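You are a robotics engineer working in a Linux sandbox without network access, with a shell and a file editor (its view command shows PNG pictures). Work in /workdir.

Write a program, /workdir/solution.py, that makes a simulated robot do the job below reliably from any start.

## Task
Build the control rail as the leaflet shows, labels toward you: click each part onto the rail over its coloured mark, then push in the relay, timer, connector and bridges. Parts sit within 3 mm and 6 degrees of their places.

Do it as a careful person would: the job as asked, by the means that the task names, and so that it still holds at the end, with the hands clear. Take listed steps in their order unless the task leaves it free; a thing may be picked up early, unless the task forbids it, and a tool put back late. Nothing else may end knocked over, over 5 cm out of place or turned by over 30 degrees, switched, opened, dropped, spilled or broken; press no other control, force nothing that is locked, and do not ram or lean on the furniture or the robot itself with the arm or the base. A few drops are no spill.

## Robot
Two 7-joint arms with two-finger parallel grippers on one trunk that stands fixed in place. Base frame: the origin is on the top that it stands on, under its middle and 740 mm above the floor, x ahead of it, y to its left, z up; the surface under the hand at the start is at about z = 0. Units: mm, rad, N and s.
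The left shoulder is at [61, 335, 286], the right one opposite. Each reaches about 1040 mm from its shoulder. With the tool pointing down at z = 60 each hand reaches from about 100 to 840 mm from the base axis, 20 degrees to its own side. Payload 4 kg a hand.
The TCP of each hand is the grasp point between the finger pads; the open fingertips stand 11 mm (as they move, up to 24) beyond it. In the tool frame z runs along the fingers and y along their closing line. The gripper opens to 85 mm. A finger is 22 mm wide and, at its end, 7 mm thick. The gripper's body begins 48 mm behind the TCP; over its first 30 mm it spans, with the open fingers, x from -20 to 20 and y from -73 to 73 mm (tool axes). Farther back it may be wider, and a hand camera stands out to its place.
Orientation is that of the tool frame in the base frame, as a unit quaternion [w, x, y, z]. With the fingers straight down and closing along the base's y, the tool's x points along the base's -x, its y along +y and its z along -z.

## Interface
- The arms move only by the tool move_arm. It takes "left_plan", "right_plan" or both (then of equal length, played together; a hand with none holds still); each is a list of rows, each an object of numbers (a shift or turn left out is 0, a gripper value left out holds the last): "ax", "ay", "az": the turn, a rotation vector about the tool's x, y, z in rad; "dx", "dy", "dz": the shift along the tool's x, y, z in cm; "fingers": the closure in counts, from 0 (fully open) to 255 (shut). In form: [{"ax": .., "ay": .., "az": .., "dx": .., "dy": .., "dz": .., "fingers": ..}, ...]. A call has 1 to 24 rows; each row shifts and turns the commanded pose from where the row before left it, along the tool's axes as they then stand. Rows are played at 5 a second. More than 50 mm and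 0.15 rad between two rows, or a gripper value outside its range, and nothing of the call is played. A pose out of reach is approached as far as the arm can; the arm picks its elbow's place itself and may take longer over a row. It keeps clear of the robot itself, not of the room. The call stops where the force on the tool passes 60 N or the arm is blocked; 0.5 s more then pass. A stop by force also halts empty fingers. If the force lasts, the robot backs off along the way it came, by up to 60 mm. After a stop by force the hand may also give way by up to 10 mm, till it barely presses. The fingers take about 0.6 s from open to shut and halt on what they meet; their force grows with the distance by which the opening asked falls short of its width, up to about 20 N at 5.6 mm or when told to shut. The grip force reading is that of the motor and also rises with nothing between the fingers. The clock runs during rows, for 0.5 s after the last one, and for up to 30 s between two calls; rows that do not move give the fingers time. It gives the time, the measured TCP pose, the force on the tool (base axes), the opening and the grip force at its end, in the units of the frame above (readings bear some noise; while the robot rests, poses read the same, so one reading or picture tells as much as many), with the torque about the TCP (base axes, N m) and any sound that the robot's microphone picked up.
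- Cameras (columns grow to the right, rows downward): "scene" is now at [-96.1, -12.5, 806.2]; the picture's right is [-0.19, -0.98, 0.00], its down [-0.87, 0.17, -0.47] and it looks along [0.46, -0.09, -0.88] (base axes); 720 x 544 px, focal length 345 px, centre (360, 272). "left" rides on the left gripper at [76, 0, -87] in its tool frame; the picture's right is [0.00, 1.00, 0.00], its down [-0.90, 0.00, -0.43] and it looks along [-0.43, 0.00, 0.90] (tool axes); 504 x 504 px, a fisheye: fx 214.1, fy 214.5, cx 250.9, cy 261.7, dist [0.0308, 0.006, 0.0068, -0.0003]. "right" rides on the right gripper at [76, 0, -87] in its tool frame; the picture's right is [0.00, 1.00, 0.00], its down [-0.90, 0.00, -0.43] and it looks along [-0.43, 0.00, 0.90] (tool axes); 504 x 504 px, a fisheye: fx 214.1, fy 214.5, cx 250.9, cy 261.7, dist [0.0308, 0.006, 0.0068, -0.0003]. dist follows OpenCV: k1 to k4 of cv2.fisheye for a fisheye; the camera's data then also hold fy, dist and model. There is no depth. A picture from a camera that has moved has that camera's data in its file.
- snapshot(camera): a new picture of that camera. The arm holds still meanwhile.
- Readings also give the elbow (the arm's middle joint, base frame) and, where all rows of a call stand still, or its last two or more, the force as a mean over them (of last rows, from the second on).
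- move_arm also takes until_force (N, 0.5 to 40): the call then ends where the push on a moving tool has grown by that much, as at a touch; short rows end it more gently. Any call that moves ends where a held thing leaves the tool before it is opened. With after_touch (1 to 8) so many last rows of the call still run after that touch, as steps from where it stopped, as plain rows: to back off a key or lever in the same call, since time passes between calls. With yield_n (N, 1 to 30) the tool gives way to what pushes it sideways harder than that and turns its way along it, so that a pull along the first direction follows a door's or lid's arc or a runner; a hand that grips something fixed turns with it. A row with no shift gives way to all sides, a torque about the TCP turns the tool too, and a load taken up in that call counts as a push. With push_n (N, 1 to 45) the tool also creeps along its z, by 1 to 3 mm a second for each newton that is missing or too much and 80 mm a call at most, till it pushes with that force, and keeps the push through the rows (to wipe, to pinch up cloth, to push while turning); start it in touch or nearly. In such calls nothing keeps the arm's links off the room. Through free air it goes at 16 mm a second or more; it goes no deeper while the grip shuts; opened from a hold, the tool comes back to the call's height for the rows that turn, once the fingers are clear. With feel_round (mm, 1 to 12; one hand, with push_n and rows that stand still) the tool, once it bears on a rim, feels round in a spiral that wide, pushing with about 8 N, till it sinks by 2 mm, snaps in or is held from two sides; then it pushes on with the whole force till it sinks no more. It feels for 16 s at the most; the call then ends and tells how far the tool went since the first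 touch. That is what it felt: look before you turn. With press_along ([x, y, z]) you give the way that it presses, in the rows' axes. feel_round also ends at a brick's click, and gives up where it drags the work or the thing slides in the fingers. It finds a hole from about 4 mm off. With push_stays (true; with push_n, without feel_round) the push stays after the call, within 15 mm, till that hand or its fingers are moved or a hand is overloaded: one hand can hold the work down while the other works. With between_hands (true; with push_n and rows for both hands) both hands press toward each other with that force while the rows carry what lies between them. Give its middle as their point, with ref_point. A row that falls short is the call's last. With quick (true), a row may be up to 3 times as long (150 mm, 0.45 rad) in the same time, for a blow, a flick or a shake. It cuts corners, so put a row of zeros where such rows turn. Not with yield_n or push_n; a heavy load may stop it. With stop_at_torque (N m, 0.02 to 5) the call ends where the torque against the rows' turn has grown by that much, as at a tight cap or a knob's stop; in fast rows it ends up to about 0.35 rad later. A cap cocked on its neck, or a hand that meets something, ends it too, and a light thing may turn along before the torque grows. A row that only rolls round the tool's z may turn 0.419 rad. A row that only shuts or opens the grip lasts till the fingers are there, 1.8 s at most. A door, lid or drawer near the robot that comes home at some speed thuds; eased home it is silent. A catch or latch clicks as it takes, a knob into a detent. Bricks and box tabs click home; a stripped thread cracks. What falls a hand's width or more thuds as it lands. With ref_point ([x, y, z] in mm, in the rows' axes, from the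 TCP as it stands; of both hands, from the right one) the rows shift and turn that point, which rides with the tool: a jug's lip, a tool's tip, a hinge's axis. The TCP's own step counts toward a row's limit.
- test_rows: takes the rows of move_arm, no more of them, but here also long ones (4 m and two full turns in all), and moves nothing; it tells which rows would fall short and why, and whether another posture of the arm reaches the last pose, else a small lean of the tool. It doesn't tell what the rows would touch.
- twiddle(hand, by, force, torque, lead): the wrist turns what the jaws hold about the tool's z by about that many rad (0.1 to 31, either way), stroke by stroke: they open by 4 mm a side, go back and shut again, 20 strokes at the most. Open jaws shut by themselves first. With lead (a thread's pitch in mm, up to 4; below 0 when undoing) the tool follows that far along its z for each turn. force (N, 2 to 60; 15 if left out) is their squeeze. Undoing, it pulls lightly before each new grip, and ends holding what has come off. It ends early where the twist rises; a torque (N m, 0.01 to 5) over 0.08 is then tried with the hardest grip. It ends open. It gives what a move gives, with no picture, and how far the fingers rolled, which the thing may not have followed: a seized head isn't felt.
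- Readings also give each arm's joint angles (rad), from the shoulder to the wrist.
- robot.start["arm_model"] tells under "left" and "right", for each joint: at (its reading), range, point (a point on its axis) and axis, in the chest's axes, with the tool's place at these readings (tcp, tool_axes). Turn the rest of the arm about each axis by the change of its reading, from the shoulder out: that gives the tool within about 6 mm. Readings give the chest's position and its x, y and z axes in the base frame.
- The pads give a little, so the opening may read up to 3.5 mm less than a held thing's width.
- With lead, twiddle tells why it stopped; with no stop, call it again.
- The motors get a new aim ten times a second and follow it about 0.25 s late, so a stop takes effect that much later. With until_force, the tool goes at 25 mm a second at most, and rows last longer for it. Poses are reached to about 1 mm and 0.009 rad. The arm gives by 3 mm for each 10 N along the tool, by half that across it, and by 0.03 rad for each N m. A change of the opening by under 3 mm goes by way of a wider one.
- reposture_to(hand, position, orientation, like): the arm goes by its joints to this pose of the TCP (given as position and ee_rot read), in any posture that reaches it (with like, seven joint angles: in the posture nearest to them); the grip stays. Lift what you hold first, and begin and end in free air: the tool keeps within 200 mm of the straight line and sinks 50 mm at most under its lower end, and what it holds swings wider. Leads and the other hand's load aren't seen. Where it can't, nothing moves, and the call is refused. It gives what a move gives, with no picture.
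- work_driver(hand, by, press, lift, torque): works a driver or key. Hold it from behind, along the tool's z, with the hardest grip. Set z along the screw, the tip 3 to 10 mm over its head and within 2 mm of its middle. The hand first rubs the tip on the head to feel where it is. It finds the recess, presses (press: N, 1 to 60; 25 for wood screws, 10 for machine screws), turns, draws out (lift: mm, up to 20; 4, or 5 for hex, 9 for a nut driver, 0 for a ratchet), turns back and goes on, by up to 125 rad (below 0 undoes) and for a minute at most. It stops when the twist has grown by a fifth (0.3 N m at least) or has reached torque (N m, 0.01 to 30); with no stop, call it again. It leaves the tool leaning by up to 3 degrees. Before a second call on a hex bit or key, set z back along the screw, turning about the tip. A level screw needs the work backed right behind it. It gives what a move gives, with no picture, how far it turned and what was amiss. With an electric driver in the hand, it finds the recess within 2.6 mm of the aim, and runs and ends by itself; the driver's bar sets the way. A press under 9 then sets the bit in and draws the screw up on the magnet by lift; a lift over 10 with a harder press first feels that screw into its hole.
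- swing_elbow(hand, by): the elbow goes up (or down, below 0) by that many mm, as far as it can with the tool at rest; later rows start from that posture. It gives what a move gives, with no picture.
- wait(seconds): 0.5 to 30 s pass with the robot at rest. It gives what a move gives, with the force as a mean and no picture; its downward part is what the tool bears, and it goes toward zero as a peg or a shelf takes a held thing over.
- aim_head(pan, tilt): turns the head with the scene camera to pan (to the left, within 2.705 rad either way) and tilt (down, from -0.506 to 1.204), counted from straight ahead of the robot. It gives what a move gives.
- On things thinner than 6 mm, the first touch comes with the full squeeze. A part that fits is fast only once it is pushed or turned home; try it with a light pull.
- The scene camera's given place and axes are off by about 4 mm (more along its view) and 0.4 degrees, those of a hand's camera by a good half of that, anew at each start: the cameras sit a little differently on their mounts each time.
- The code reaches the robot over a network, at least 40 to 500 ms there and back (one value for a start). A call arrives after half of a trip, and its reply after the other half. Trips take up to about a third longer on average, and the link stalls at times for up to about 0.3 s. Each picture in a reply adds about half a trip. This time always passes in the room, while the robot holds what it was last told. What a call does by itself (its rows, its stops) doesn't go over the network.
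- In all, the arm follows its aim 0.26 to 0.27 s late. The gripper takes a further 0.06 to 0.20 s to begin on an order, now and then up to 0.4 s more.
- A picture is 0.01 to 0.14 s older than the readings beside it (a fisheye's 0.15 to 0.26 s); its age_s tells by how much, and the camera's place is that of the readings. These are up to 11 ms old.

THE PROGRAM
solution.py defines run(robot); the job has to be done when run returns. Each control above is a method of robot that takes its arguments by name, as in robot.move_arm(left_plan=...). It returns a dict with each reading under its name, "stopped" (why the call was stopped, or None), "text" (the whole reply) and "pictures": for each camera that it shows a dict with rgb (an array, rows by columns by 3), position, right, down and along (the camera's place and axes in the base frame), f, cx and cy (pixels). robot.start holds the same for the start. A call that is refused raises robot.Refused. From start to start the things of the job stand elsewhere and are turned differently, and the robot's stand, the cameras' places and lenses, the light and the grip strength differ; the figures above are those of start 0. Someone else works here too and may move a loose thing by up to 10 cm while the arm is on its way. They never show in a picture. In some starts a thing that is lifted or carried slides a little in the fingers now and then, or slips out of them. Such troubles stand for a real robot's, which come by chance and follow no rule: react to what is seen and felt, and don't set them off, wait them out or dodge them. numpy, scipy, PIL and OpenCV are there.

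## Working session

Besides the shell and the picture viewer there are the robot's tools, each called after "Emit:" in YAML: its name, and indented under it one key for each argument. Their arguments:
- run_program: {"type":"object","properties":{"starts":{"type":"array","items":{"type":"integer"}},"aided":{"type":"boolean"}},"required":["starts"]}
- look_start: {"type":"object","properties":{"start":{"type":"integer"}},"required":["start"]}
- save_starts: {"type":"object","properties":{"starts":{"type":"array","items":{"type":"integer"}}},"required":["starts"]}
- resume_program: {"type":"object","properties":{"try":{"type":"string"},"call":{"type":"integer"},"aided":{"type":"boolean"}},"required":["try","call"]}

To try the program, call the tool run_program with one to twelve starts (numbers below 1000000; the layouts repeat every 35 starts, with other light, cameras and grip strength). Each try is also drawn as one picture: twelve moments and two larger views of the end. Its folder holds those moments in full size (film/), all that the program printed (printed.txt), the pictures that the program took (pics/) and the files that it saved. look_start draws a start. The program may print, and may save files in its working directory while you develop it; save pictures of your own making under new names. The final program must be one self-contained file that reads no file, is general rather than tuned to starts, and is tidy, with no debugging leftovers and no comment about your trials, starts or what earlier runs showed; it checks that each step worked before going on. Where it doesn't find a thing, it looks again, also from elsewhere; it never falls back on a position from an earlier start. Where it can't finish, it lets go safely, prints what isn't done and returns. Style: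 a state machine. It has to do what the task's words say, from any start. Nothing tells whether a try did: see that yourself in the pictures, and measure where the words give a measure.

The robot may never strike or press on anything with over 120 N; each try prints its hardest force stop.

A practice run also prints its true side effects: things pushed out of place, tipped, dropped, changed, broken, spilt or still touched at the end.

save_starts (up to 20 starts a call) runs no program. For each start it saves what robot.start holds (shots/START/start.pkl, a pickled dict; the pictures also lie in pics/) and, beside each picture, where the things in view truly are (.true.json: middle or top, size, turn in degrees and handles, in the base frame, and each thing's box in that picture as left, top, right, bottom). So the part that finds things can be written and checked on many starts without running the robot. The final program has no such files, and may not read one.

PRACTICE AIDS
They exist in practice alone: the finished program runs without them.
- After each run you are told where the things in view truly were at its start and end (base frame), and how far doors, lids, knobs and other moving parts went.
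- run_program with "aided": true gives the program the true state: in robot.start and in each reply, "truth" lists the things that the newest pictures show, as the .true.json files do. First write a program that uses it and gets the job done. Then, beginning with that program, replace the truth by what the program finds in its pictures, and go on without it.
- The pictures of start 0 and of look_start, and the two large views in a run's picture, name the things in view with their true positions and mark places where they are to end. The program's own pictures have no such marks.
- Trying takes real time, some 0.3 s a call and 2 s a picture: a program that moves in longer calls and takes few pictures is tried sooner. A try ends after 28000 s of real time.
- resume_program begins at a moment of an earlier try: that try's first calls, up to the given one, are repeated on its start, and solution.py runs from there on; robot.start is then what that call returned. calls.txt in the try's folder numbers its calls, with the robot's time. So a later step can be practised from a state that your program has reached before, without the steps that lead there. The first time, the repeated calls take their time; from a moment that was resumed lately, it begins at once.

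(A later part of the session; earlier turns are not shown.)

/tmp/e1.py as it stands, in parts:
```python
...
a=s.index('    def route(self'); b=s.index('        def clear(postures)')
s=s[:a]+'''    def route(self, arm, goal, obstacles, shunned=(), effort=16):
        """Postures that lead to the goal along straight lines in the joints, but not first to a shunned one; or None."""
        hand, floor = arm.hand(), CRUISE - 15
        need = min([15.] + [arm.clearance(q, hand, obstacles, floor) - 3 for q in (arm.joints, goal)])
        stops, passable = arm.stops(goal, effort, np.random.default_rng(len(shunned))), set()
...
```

```bash
cd /workdir; cat src/i_plan.py src/c_gripper.py
```

```text
# ------------------------------------------------------------------------------------- planning

STEEPEST = 62.    # the most that the tool may lean at the table
TURN_COST = 8.    # the cost of each quarter turn that is left for another pick
FACES = [np.eye(3), rot('y', 90), rot('y', -90), rot('x', 90), rot('x', -90), rot('x', 180)]
Grip = namedtuple('Grip', 'tool width span opening cost')   # tool is in the part's frame; span is the width, if askew
Reach = namedtuple('Reach', 'tool hover joints cost')       # joints is the posture at hover, clear above tool
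Pick = namedtuple('Pick', 'part arm grip reach purpose more cost')    # more is the number of picks still to follow


def hover_over(T, hand):
    """The pose on the way out from T at which the hand is high enough to travel."""
    return pose(way_out(T) * max(CRUISE - hand.bottom(T), 25) / way_out(T)[2]) @ T


def clearances(tools, hand, obstacles, enough=6.):
    """For each of some similar tool poses, the hand's least distance from the table and the obstacles."""
    found = [np.zeros(0)]
    for i in range(0, len(tools), 64):
        points = hand.centres @ tools[i:i + 64, :3, :3].transpose(0, 2, 1) + tools[i:i + 64, None, :3, 3]
        least = np.minimum(points[..., 2] - hand.radii, enough)
        middles = points.mean(0)
        spread = length(points - middles).max(0) + hand.radii
        for obstacle in obstacles:
            near = obstacle.distance(middles) - spread < enough
            if near.any():
                least[:, near] = np.minimum(least[:, near], obstacle.distance(points[:, near]) - hand.radii[near])
        found.append(least.min(1))
    return np.concatenate(found)


def grips_on(kind, hold, R, offsets, depths):
    """Tool poses in a part's frame that grip a hold with the tool turned by R; the width gripped; their costs."""
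    middle, width = hold.mean(0), round(abs(R[:, 1]) @ (hold[1] - hold[0]))
    ticks = [[middle[k]] if abs(R[k, 1]) > .5 else spaced(*hold[:, k], 1.) for k in range(3)]
    face = (np.stack(np.meshgrid(*ticks), -1).reshape(-1, 3) - middle) @ R
    offsets, tips = np.array(offsets, float), face[:, 2].min() - .5 + np.array(depths)
    across, along = 1. * (abs(face[:, 0] - offsets[:, None]) < PAD_WIDTH / 2), 1. * (face[:, 2] < tips[:, None])
    area = across @ along.T + 1e-6
    lever = (across * face[:, 0]) @ along.T / area - (kind.shape.middle - middle) @ R[:, 0]
    i, j = np.nonzero(area > 45)
    tools = np.tile(pose(R=R), (len(i), 1, 1))
    tools[:, :3, 3] = middle + np.c_[offsets[i], np.zeros(len(i)), tips[j] - tip_reach(width)] @ R.T
    return tools, width, 70 / area[i, j] + abs(lever[i, j]) / 15


def resting(kind, R):
    """The pose of a part that is turned by R and stands on the table at the origin."""
    return pose(-R @ kind.shape.middle * (1, 1, 0) - UP * (kind.shape.corners @ R[2]).min(), R)


def squared(R, k):
    """The turn R, with that one of its axes which is nearest to the frame's axis k laid along it."""
    axis = R[:, abs(R[k]).argmax()]
    return Rotation.align_vectors([np.eye(3)[k] * np.sign(axis[k])], [axis])[0].as_matrix() @ R


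def squeezed(part):
    """A part in the tool frame, once the pads have centred and squared it."""
    return Part(part.kind, pose(part.middle * (1, 0, 1), squared(part.pose[:3, :3], 1)) @ pose(-part.shape.middle))


def settled(part):
    """A part as it comes to rest on the table."""
    return Part(part.kind, pose(part.middle * (1, 1, 0)) @ resting(part.kind, squared(part.pose[:3, :3], 2)))


def turns_needed(kind, R):
    """How many quarter turns a part is from standing upright or, for a bridge, from that or from lying flat."""
    turns = lean_of(R[:3, 2]) / 90
    return round(turns * (1 - abs(R[2, 1])) if kind in BRIDGES else turns, 1)


class Planner:
    """Chooses grips and postures that keep clear of everything."""

    def __init__(self, rig, bench):
        self.rig, self.bench = rig, bench
        self.failed = []    # arms with tool poses that did not work
        self.used = []      # spots on which a part was set down

    def obstacles(self, place, but=None):
        bench = self.bench
        things = bench.fixed + bench.loose + bench.tall + MAST + [arm.column for arm in self.rig.arms]
        return [thing for thing in things if thing is not but and thing.distance(place[None])[0] < 300]

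    def reach(self, arm, T, width, load, empty=False):
        """How an arm comes down to T; with its load or, if empty, to fetch it. None if it cannot."""
        laden = hand_balls(width, load)
        found = self.rig.best_posture(arm, T, hand_balls(width), 3.)
        hover = hover_over(T, hand_balls(85) if empty else laden)
        if not found or any(arm.follow(found[0], high) is None for high in (hover, hover_over(T, laden))):
            return None
        joints = arm.follow(found[0], hover)
        if arm.clearance(joints, hand_balls(85) if empty else laden, self.rig.fixtures(arm)) < 5:
            return None
        repeats = sum(length((T - U)[:3, 3]) < 40 and angle_of(inv(U) @ T) < 20
                      for other, U in self.failed if other is arm)
        room = gap_to(placed(T, laden.centres), laden.radii, [self.rig.other(arm).column], 70.)
        return Reach(T, hover, joints, .5 * found[1] + 2.5 * repeats + (70 - room) / 20)

    def best_grip(self, part, tools, width, costs, skew=0):
        """The best of some grips that is free to be taken, or None. A skew turns the hand about the vertical."""
        obstacles = self.obstacles(part.middle)
        if not len(tools) or lean_of(-(part.pose @ tools[0])[:3, 2]) > STEEPEST:
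            return None
        span = width
        if skew:
            tools = inv(part.pose) @ pose(part.middle, rot('z', skew)) @ pose(-part.middle) @ part.pose @ tools
            span = 2 * abs(local(tools[0], part.shape.corners)[:, 1]).max()
        order = np.argsort(costs)
        order = order[clearances(part.pose @ tools[order], hand_balls(span + 3), obstacles, 1.) >= .9]
        way = way_out(part.pose @ tools[0])
        path = np.array([pose(way * h) for h in (4, 8, 13, 19, 26, 35, 48, 65, 90)])
        best = None
        for i, opening in itertools.product(order[np.unique(np.geomspace(1, len(order), 24).astype(int)) - 1]
                                            if len(order) else (), (span + 15, span + 7)):
            if best is None or costs[i] + 4 / 6 < best.cost:
                T, hand = part.pose @ tools[i], hand_balls(opening)
                room = min(clearances(path @ T, hand, obstacles).min(), clearances(T[None], hand, obstacles)[0] * 5)
                if room > 1.5 and (best is None or costs[i] + 4 / room < best.cost):
                    best = Grip(tools[i], width, span, min(opening, 85), costs[i] + 4 / room)
        return best

    def mounting(self, arm, load, width, goal):
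        """How an arm brings the part in its hand to its place, or None."""
        obstacles, found = self.obstacles(goal[:3, 3]), []
        for twin in load.kind.twins:
            T = goal @ twin @ inv(load.pose)
            room = min(clearances(T[None], hand_balls(width + more), obstacles)[0] for more in (0, 6))
            reach = room > -.3 and lean_of(-T[:3, 2]) < 20 and self.reach(arm, T, width, load)
            found += [reach._replace(cost=reach.cost + 1 / np.clip(room, .3, 3))] if reach else []
        return min(found, key=lambda reach: reach.cost, default=None)

    def fetchers(self, kind, goal):
        """The arms that should pick a part up: those that reach its place or, for a bridge, their partners."""
        tools = [goal @ facing_down(UP * 60, yaw) for yaw in (0, 180)]
        able = [arm for arm in self.rig.arms if any(self.rig.best_posture(arm, T, hand_balls(40)) for T in tools)]
        return [self.rig.other(arm) for arm in able] if kind in BRIDGES else able

    def free_spots(self, arm, fetchers, but):
        """The roomiest places on the bare table that an arm and one of the fetchers reach."""
        bench = self.bench
        spots = bench.cells[4:-4:3, 18:-18:3].reshape(-1, 3) * (1, 1, 0)
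        easy = {arm: abs(length((spots - arm.shoulder)[:, :2]) - 485) < 175 for arm in self.rig.arms}
        spots = spots[easy[arm] & np.any([easy[other] for other in fetchers or [arm]], 0) & (spots[:, 0] > 100)]
        things = [thing for thing in bench.fixed + bench.loose + bench.leads if thing is not but]
        room = np.min([thing.shape.hull.distance(local(thing.pose, spots + UP * 10)) for thing in things]
                      + [thing.distance(spots + UP * z) - 60 for thing in bench.tall + MAST for z in (10, 70)]
                      + [other.column.distance(spots) - 90 for other in self.rig.arms], 0)
        worth = np.minimum(room, 65) - .04 * length(spots - bench.board.middle)
        for place in self.used + [T[:3, 3] for _, T in self.failed]:
            worth -= 25 * (length((spots - place)[:, :2]) < 50)
        chosen = []
        for _ in range(8):
            chosen.append(spots[worth.argmax()])
            worth[length(spots - chosen[-1]) < 70] = -1e9
        return chosen

    def set_downs(self, arm, load, width, goal, but=None):
        """Ways to set the part in an arm's hand down on the table: the most upright first, the best at each spot."""
        kind, hands = load.kind, [hand_balls(width + 12), hand_balls(width, load)]
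        spots = self.free_spots(arm, self.fetchers(kind, goal), but)
        for R in sorted(FACES, key=lambda R: (turns_needed(kind, R), abs(R[2]) @ kind.shape.size)):
            T = resting(kind, R) @ inv(load.pose)
            lift = max(0., 1 - clearances(T[None], hand_balls(width), [])[0])
            for rank, spot in enumerate(spots) if lean_of(-T[:3, 2]) < STEEPEST + 3 and lift < 3 else ():
                obstacles, found = self.obstacles(spot, but), []
                for yaw in range(0, 360, 45):
                    U = pose(spot + UP * lift, rot('z', yaw)) @ T
                    path = np.array([raised(U, h) for h in (6, 30, 60)])
                    if all(clearances(path, hand, obstacles).min() > 5.5 for hand in hands):
                        found += filter(None, [self.reach(arm, U, width, load)])
                for reach in sorted(found, key=lambda reach: reach.cost)[:2]:
                    yield reach._replace(cost=reach.cost + .2 * rank + TURN_COST * turns_needed(kind, R))

    def leads_on(self, part, goal):
        """Whether a part, were it to lie so, could be picked up in a way that takes it nearer to its place."""
        turns = turns_needed(part.kind, part.pose[:3, :3])
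        self.bench.loose.append(part)
        picks = self.weigh(part, (self.picks_to_set_down if turns else self.picks_to_fit)(part, goal), 3)
        self.bench.loose.remove(part)
        return any(pick.more <= turns and pick.reach.cost < 2.5 for pick in picks)

    def setting_down(self, arm, load, width, goal):
        """How an arm sets the part in its hand down so that it is best picked up again; or None."""
        ways = sorted(itertools.islice(self.set_downs(arm, load, width, goal), 12), key=lambda reach: reach.cost)
        good = (way for way in ways if way.cost < ways[0].cost + TURN_COST / 2
                and self.leads_on(settled(Part(load.kind, way.tool @ load.pose)), goal))
        return next(itertools.chain(good, ways), None)

    def pressing(self, part):
        """An arm, and how it brings its shut fingers onto the top of a fitted part; or None."""
        obstacles, top = self.obstacles(part.middle), part.kind.holds[0][1, 2] + tip_reach(0)
        for x, y, yaw in itertools.product((0, 3, -3, 6, -6, 10), (0, 8), (0, 180)):
            T = part.pose @ facing_down((x, y, top), yaw)
            if clearances(raised(T, 3)[None], hand_balls(0), obstacles)[0] > 2:
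                ways = [(arm, self.reach(arm, T, 0, None)) for arm in self.rig.arms]
                if any(reach for _, reach in ways):
                    return min([way for way in ways if way[1]], key=lambda way: way[1].cost)
        return None

    def meeting(self, giver, load, width):
        """Where an arm offers a bridge, held by its ends, to the other one: the Reach of each, or None."""
        taker, found = self.rig.other(giver), []
        for x, z in itertools.product((330, 280, 380, 230), (165, 220)):
            T = facing_down((x, 0, z), math.copysign(90, taker.shoulder[1]), 45)
            T = T if (T @ load.pose)[2, 2] > 0 else T @ pose(R=rot('z', 180))
            offer = self.rig.best_posture(giver, T, hand_balls(width, load), 20.)
            for yaw in (0, 180) if offer else ():
                U = T @ load.pose @ facing_down((0, 0, load.kind.holds[0][1, 2] - 7 + tip_reach(9)), yaw)
                hover = U @ pose((0, 0, -75))
                take = self.rig.best_posture(taker, hover, hand_balls(85), 20.)
                if take and taker.follow(take[0], U) is not None:
                    repeats = sum(length((V - T)[:3, 3]) < 30 or length((V - U)[:3, 3]) < 30 for _, V in self.failed)
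                    found.append((Reach(T, T, offer[0], .3 * offer[1] + repeats + z / 200),
                                  Reach(U, hover, take[0], .3 * take[1])))
        return min(found, key=lambda pair: pair[0].cost + pair[1].cost, default=None)

    def picks_to_mount(self, part, goal):
        """Picks after which the part can go straight to its place."""
        obstacles = self.obstacles(goal[:3, 3], part)
        for yaw in (0, 180):
            tools, width, costs = grips_on(part.kind, part.kind.holds[0], rot('z', yaw) @ rot('y', 180), range(-9, 10),
                                           (7, 9, 11, 12, 13, 16, 20, 24))
            for twin in part.kind.twins:
                room = np.minimum(*(clearances(goal @ twin @ tools, hand_balls(width + more), obstacles, 3.)
                                    for more in (0, 6)))
                keep = room > 1
                grip = self.best_grip(part, tools[keep], width, costs[keep] + 3 / room[keep] - .5)
                for arm in self.rig.arms if grip else ():
                    yield arm, grip, 'carry', lambda load: self.mounting(arm, load, width, goal)

    def picks_to_hand_over(self, part, goal):
        """Picks of a lying bridge by its ends that leave its top free."""
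        for yaw, pitch in itertools.product((90, 270), (90, -90)):
            R = rot('z', yaw) @ rot('y', pitch)
            tools, width, costs = grips_on(part.kind, part.kind.holds[0], R, [-12 * R[2, 0]], (7, 8))
            grip = self.best_grip(part, tools, width, costs + 1)
            for arm in self.fetchers(part.kind, goal) if grip else ():
                yield arm, grip, 'hand_over', lambda load: (self.meeting(arm, load, width) or [None])[0]

    def picks_to_fit(self, part, goal):
        yield from self.picks_to_mount(part, goal)
        if part.kind in BRIDGES:
            yield from self.picks_to_hand_over(part, goal)

    def picks_to_set_down(self, part, goal, skews=(0,)):
        """Picks after which the part can be set down in the open, turned toward upright."""
        kind, options = part.kind, []
        closings = [*rot('z', [0, 90, 180, 270]), *rot('x', [90, -90])]
        for hold, closing, pitch in itertools.product(kind.holds, closings, range(0, 360, 15)):
            turn = closing @ rot('y', pitch)
            leans = [lean_of(-R @ turn[:, 2]) for R in [part.pose[:3, :3]] + FACES]
            faces = [(turns_needed(kind, FACES[i]), lean, i) for i, lean in enumerate(leans[1:]) if lean <= STEEPEST]
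            across_pins = kind in BRIDGES and hold is kind.holds[1]
            if leans[0] <= STEEPEST and faces and not (across_pins and (pitch % 90 or not round(turn[2, 1]))):
                turns, lean, i = min(faces)
                tools, width, costs = grips_on(kind, hold, turn, range(-12, 13, 3), np.arange(6, 28, 1.5))
                lift = np.maximum(0, 1.5 - clearances(resting(kind, FACES[i]) @ tools, hand_balls(width), []))
                costs += TURN_COST * turns + (leans[0] / 55) ** 2 + (lean / 55) ** 2 + lift / 2
                costs += 2 * across_pins
                if (lift < 3).any():
                    options.append((costs[lift < 3].min(), tools[lift < 3], width, costs[lift < 3], turns))
        for (_, tools, width, costs, turns), skew in itertools.product(sorted(options, key=lambda o: o[0]), skews):
            grip = self.best_grip(part, tools, width, costs + 3 - TURN_COST * turns + abs(skew) / 15, skew)
            for arm in self.rig.arms if grip else ():
                yield arm, grip, 'set_down', lambda load: next(self.set_downs(arm, load, width, goal, part), None)

    def weigh(self, part, options, enough=8):
        """The first few options that an arm can carry out, with their whole costs."""
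        picks = []
        for arm, grip, purpose, onward in options:
            load = Part(part.kind, inv(grip.tool))
            reach = self.reach(arm, part.pose @ grip.tool, grip.width, load, empty=True)
            then = reach and onward(load)
            if then:
                more = 1 + turns_needed(part.kind, (then.tool @ load.pose)[:3, :3]) if purpose == 'set_down' else 0
                picks.append(Pick(part, arm, grip, reach, purpose, more, grip.cost + reach.cost + then.cost))
            if len(picks) >= enough:
                break
        return picks

    def pick(self, parts, goal, aside=False):
        """The best way to pick up one of the parts for the goal or, with aside, to take it out of the way; or None."""
        picks = [pick for part in parts if not aside for pick in self.weigh(part, self.picks_to_fit(part, goal))]
        for part in parts:
            if min([pick.cost for pick in picks], default=99) > 6.5:
                picks += self.weigh(part, self.picks_to_set_down(part, goal), 6)
        for part in parts:
            if min([pick.cost for pick in picks], default=99) > 13:
                picks += self.weigh(part, self.picks_to_set_down(part, goal, (12, -12, 24, -24)), 4)
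        return min(picks, key=lambda pick: pick.cost, default=None)


# ------------------------------------------------------------------------------------- gripper

PAD_WIDTH = 22.
CAMERA = np.array([76., 0., -87.])


def tip_reach(gap):
    """How far the fingertips stand beyond the TCP at an opening."""
    return math.sqrt(57.3 ** 2 - (gap / 2 - 5.3) ** 2) - 32.7


def closure(gap):
    return int(np.clip((85.2 - gap) / .334, 0, 255))


def finger_links(gap):
    """One finger's links as (spheres' centres, radius), in the tool frame."""
    y, tip = gap / 2, tip_reach(gap)
    knuckle, root = np.array([y + 7.5, tip - 44.5]), np.array([13.2, -77.5])
    elbow = np.array([y + 25.5, tip - 51])
    swing = math.atan2(*(knuckle - root)[::-1]) - .87
    crank = np.array([30.6, -83.5]) + 31.7 * np.array([math.cos(swing - .12), math.sin(swing - .12)])

    def link(a, b, xs, n):
        return np.array([(x, *p) for x in xs for p in np.linspace(a, b, n)])

    pad = [(x, y + dy, tip - dz) for dy in (0, 7.5) for dz in (0, 4, 9, 15, 22, 30, 38)
           for x in np.linspace(-11, 11, 7 if dz == 0 else 3)]
    return [(np.array(pad), 0.), (link((y + 9.5, tip - 10), (y + 9.5, tip - 28), (-3.5, 3.5), 4), 4.),
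            (link((y + 10, tip - 32), elbow, (-6.5, 6.5), 4), 7.), (link(knuckle, root, (-12, 0, 12), 7), 7.5),
            (link(elbow, crank, (-7, 7), 5), 8.)]


PALM = [(np.array([(x, y, -86.) for x in (-18, 18) for y in (-24, 0, 24)]), 20.),
        (np.array([(x, y, -68.) for x in (-31, 31) for y in (-17, 0, 17)]), 7.), (np.array([(0, 0, -118.)]), 42.)]
BEHIND_LENS = [(np.array([(78, 0, -103.), (56, 0, -122.)]), 24.),
               (np.array([(58, y, -158.) for y in (-26, 0, 26)]), 23.),
               (np.array([(0, 0, -160.), (0, 0, -200.)]), 46.)]


def hand_pieces(gap):
    links = finger_links(gap)
    return links + [(p * (1, -1, 1), r) for p, r in links] + PALM


def hand_balls(gap, load=None):
    """The gripper with its camera and with the part that it holds, in the tool frame."""
    pieces = hand_pieces(gap) + BEHIND_LENS + ([(load.corners, 0.)] if load else [])
    return Balls(np.concatenate([p for p, _ in pieces]), np.concatenate([[r] * len(p) for p, r in pieces]))
```

```bash
cd /workdir; ls runs/026_start1056/pics | sed 's/\.json//' | sort -u | grep png | tr '\n' ' '; echo; ls runs/026_start1056/pics | head -8; cat runs/026_start1056/pics/$(ls runs/026_start1056/pics | grep json | tail -1) | head -c 900; echo; awk '{printf "%s:%s:%s ", $1,$2,substr($4,1,2)}' runs/026_start1056/calls.txt | cut -c1-6000 | tail -c 4200
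```

```text
000_left.png 000_right.png 000_scene.png 005_left.png 009_left.png 013_left.png 020_right.png 024_right.png 028_right.png 032_right.png 037_right.png 041_right.png 044_right.png 048_right.png 051_right.png 055_right.png 059_right.png 063_right.png 066_right.png 070_left.png 074_left.png 077_left.png 080_left.png 084_left.png 088_left.png 092_right.png 096_right.png 099_right.png 102_right.png 106_right.png 112_right.png 119_right.png 125_right.png 143_right.png 147_right.png 153_right.png 159_right.png 164_right.png 182_right.png 187_right.png 207_right.png 210_right.png 219_right.png 225_right.png 237_right.png 246_right.png 261_right.png 264_right.png 267_right.png 270_right.png 273_right.png 276_right.png 280_right.png 283_right.png 286_right.png 289_right.png 292_right.png 297_right.png 307_right.png 311_right.png 314_right.png 317_right.png 320_right.png 323_right.png 326_right.png 329_right.png 332_right.png 336_left.png 339_left.png 348_right.png 351_right.png 354_right.png 359_right.png 369_right.png 373_right.png 376_right.png 381_left.png 392_right.png 395_right.png 398_right.png 402_right.png 405_right.png 408_right.png 411_right.png 415_right.png 418_right.png 421_right.png 424_right.png 428_right.png 432_right.png 437_right.png 440_right.png 443_right.png 448_left.png 452_right.png 455_right.png 459_right.png 463_right.png 472_right.png 475_right.png 479_right.png 482_right.png 485_right.png 
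000_left.json
000_left.png
000_right.json
000_right.png
000_scene.json
000_scene.png
005_left.json
005_left.png
{"position": [526.7, -512.9, 122.9], "right": [-0.0083, -0.9999, 0.0068], "down": [-0.3378, 0.0092, 0.9412], "along": [-0.9412, 0.0055, -0.3378], "f": 214.1, "cx": 250.9, "cy": 261.7, "fy": 214.5, "dist": [0.0308, 0.006, 0.0068, -0.0003], "model": "fisheye", "age_s": 0.258}
123:226.9:mo 124:228.3:mo 125:229.7:mo 126:230.4:mo 127:231.6:mo 128:231.7:sn 129:233.1:mo 130:234.7:mo 131:241.4:re 132:242.2:mo 133:242.2:sn 134:243.8:mo 135:245.2:mo 136:246.8:mo 137:247.5:mo 138:247.6:sn 139:248.5:mo 140:249.8:mo 141:251.0:mo 142:252.2:mo 143:253.3:mo 144:254.5:mo 145:255.7:mo 146:256.8:mo 147:258.0:mo 148:259.2:mo 149:260.3:mo 150:261.1:mo 151:262.1:mo 152:263.4:mo 153:264.4:mo 154:266.1:mo 155:266.1:sn 156:270.2:re 157:271.8:re 158:272.6:mo 159:272.6:sn 160:275.7:mo 161:277.2:mo 162:278.8:mo 163:279.6:mo 164:280.3:mo 165:282.0:mo 166:283.4:mo 167:284.9:mo 168:287.7:re 169:292.0:mo 170:293.5:mo 171:294.8:mo 172:296.2:mo 173:297.8:mo 174:298.9:re 175:300.9:re 176:301.7:mo 177:301.8:sn 178:303.1:re 179:303.9:mo 180:303.9:sn 181:307.0:mo 182:308.4:mo 183:309.8:mo 184:310.6:mo 185:311.4:mo 186:312.6:mo 187:313.4:mo 188:314.4:mo 189:314.4:sn 190:315.9:mo 191:317.5:mo 192:320.6:re 193:321.4:mo 194:321.4:sn 195:322.3:mo 196:326.4:re 197:330.4:mo 198:333.5:mo 199:334.5:mo 200:335.9:mo 201:337.2:mo 202:338.8:mo 203:339.6:re 204:340.4:mo 205:340.4:sn 206:343.6:mo 207:344.9:mo 208:346.3:mo 209:347.1:mo 210:347.8:mo 211:348.6:mo 212:349.9:mo 213:351.7:mo 214:351.7:sn 215:352.6:mo 216:353.9:mo 217:355.7:mo 218:357.7:re 219:361.7:mo 220:364.7:mo 221:366.2:mo 222:367.6:mo 223:368.9:mo 224:370.5:mo 225:371.3:re 226:372.1:mo 227:372.1:sn 228:374.0:re 229:374.8:mo 230:374.8:sn 231:379.0:re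 232:379.8:mo 233:379.8:sn 234:381.1:re 235:382.0:mo 236:382.0:sn 237:383.5:re 238:384.3:mo 239:384.4:sn 240:386.3:re 241:387.0:mo 242:387.1:sn 243:394.4:re 244:395.2:mo 245:395.3:sn 246:398.5:re 247:399.3:mo 248:399.4:sn 249:400.8:re 250:401.5:mo 251:401.6:sn 252:402.9:re 253:403.6:mo 254:403.7:sn 255:405.0:re 256:405.7:mo 257:405.8:sn 258:413.0:re 259:417.5:re 260:418.2:mo 261:418.3:sn 262:421.7:mo 263:423.0:mo 264:424.3:mo 265:425.7:mo 266:427.2:mo 267:428.3:mo 268:431.0:re 269:437.4:re 270:438.1:mo 271:438.2:sn 272:439.5:re 273:440.2:mo 274:440.3:sn 275:441.6:re 276:442.4:mo 277:442.5:sn 278:444.0:re 279:444.8:mo 280:444.8:sn 281:450.2:re 282:450.9:mo 283:451.0:sn 284:454.3:re 285:455.1:mo 286:455.1:sn 287:456.5:re 288:457.3:mo 289:457.3:sn 290:458.6:re 291:459.4:mo 292:459.4:sn 293:460.7:re 294:461.5:mo 295:461.6:sn 296:484.7:re 297:485.4:mo 298:485.5:sn 299:488.1:re 300:488.9:mo 301:488.9:sn 302:492.3:mo 303:493.6:mo 304:495.1:mo 305:496.5:mo 306:498.1:mo 307:502.7:re 308:504.3:re 309:505.1:mo 310:505.1:sn 311:506.5:re 312:507.2:mo 313:507.3:sn 314:508.7:re 315:509.4:mo 316:509.5:sn 317:517.9:re 318:523.9:re 319:524.7:mo 320:524.7:sn 321:528.0:mo 322:529.4:mo 323:530.7:mo 324:532.1:mo 325:533.6:mo 326:534.6:mo 327:536.4:re 328:543.2:re 329:544.0:mo 330:544.0:sn 331:545.4:re 332:546.1:mo 333:546.2:sn 334:547.7:re 335:548.5:mo 336:548.5:sn 337:555.5:mo 338:558.9:re 339:563.1:re 340:563.9:mo 341:563.9:sn 342:567.2:mo 343:568.0:mo 344:569.4:mo 345:570.9:mo 346:572.6:mo 347:574.1:mo 348:578.5:re 349:580.7:re 350:581.5:mo 351:581.5:sn 352:583.3:re 353:584.1:mo 354:584.1:sn 355:585.4:re 356:586.2:mo 357:586.2:sn 358:617.5:re 359:618.2:mo 360:618.3:sn 361:620.0:re 362:620.8:mo 363:620.9:sn 364:622.1:re 365:622.9:mo 366:623.0:sn 367:625.0:re 368:625.8:mo 369:625.8:sn 370:632.2:re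 371:635.5:re 372:636.2:mo 373:636.3:sn 374:638.8:re 375:639.6:mo 376:639.7:sn 377:646.5:re 378:647.3:mo 379:647.4:sn 380:649.0:re 381:649.7:mo 382:649.8:sn 383:651.1:re 384:651.9:mo 385:651.9:sn 386:672.1:re 387:679.0:re 388:679.8:mo 389:679.8:sn 390:682.6:re 391:688.8:re 392:689.5:mo 393:689.6:sn 394:690.8:re 395:691.6:mo 396:691.8:sn 397:693.2:re 398:693.9:mo 399:694.0:sn 400:700.6:mo 401:703.5:re 402:713.2:re 403:714.0:mo 404:714.0:sn 405:718.5:re 406:720.7:re 407:721.5:mo 408:721.5:sn 409:723.1:re 410:723.9:mo 411:724.0:sn 412:725.3:re 413:726.1:mo 414:726.1:sn 415:733.5:re 416:740.4:re 417:741.1:mo 418:741.2:sn 419:744.5:mo 420:745.8:mo 421:747.1:mo 422:748.5:mo 423:750.1:mo 424:751.3:mo 425:759.6:re 426:760.3:mo 427:760.4:sn 428:761.7:re 429:762.4:mo 430:762.5:sn 431:763.8:re 432:764.5:mo 433:764.6:sn 434:766.0:re 435:766.8:mo 436:766.8:sn 437:772.7:re 438:773.4:mo 439:773.5:sn 440:776.9:mo 441:778.3:mo 442:779.6:mo 443:780.9:mo 444:782.5:mo 445:783.6:mo 
```

```bash
cd /workdir; python - <<'E'
import cv2,glob,numpy as np
fs=[f for f in sorted(glob.glob('runs/026_start1056/pics/*.png')) if 187<=int(f.split('/')[-1][:3])<=311]
print(len(fs))
ims=[]
for f in fs[:20]:
    im=cv2.imread(f); im=cv2.resize(im,(380,380)); cv2.putText(im,f.split('/')[-1][:-4],(5,18),0,.6,(0,255,255),2); ims.append(im)
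while len(ims)%5: ims.append(ims[0]*0)
cv2.imwrite('v/a.png',np.vstack([np.hstack(ims[i:i+5]) for i in range(0,len(ims),5)]))
E
```

```text
21
```

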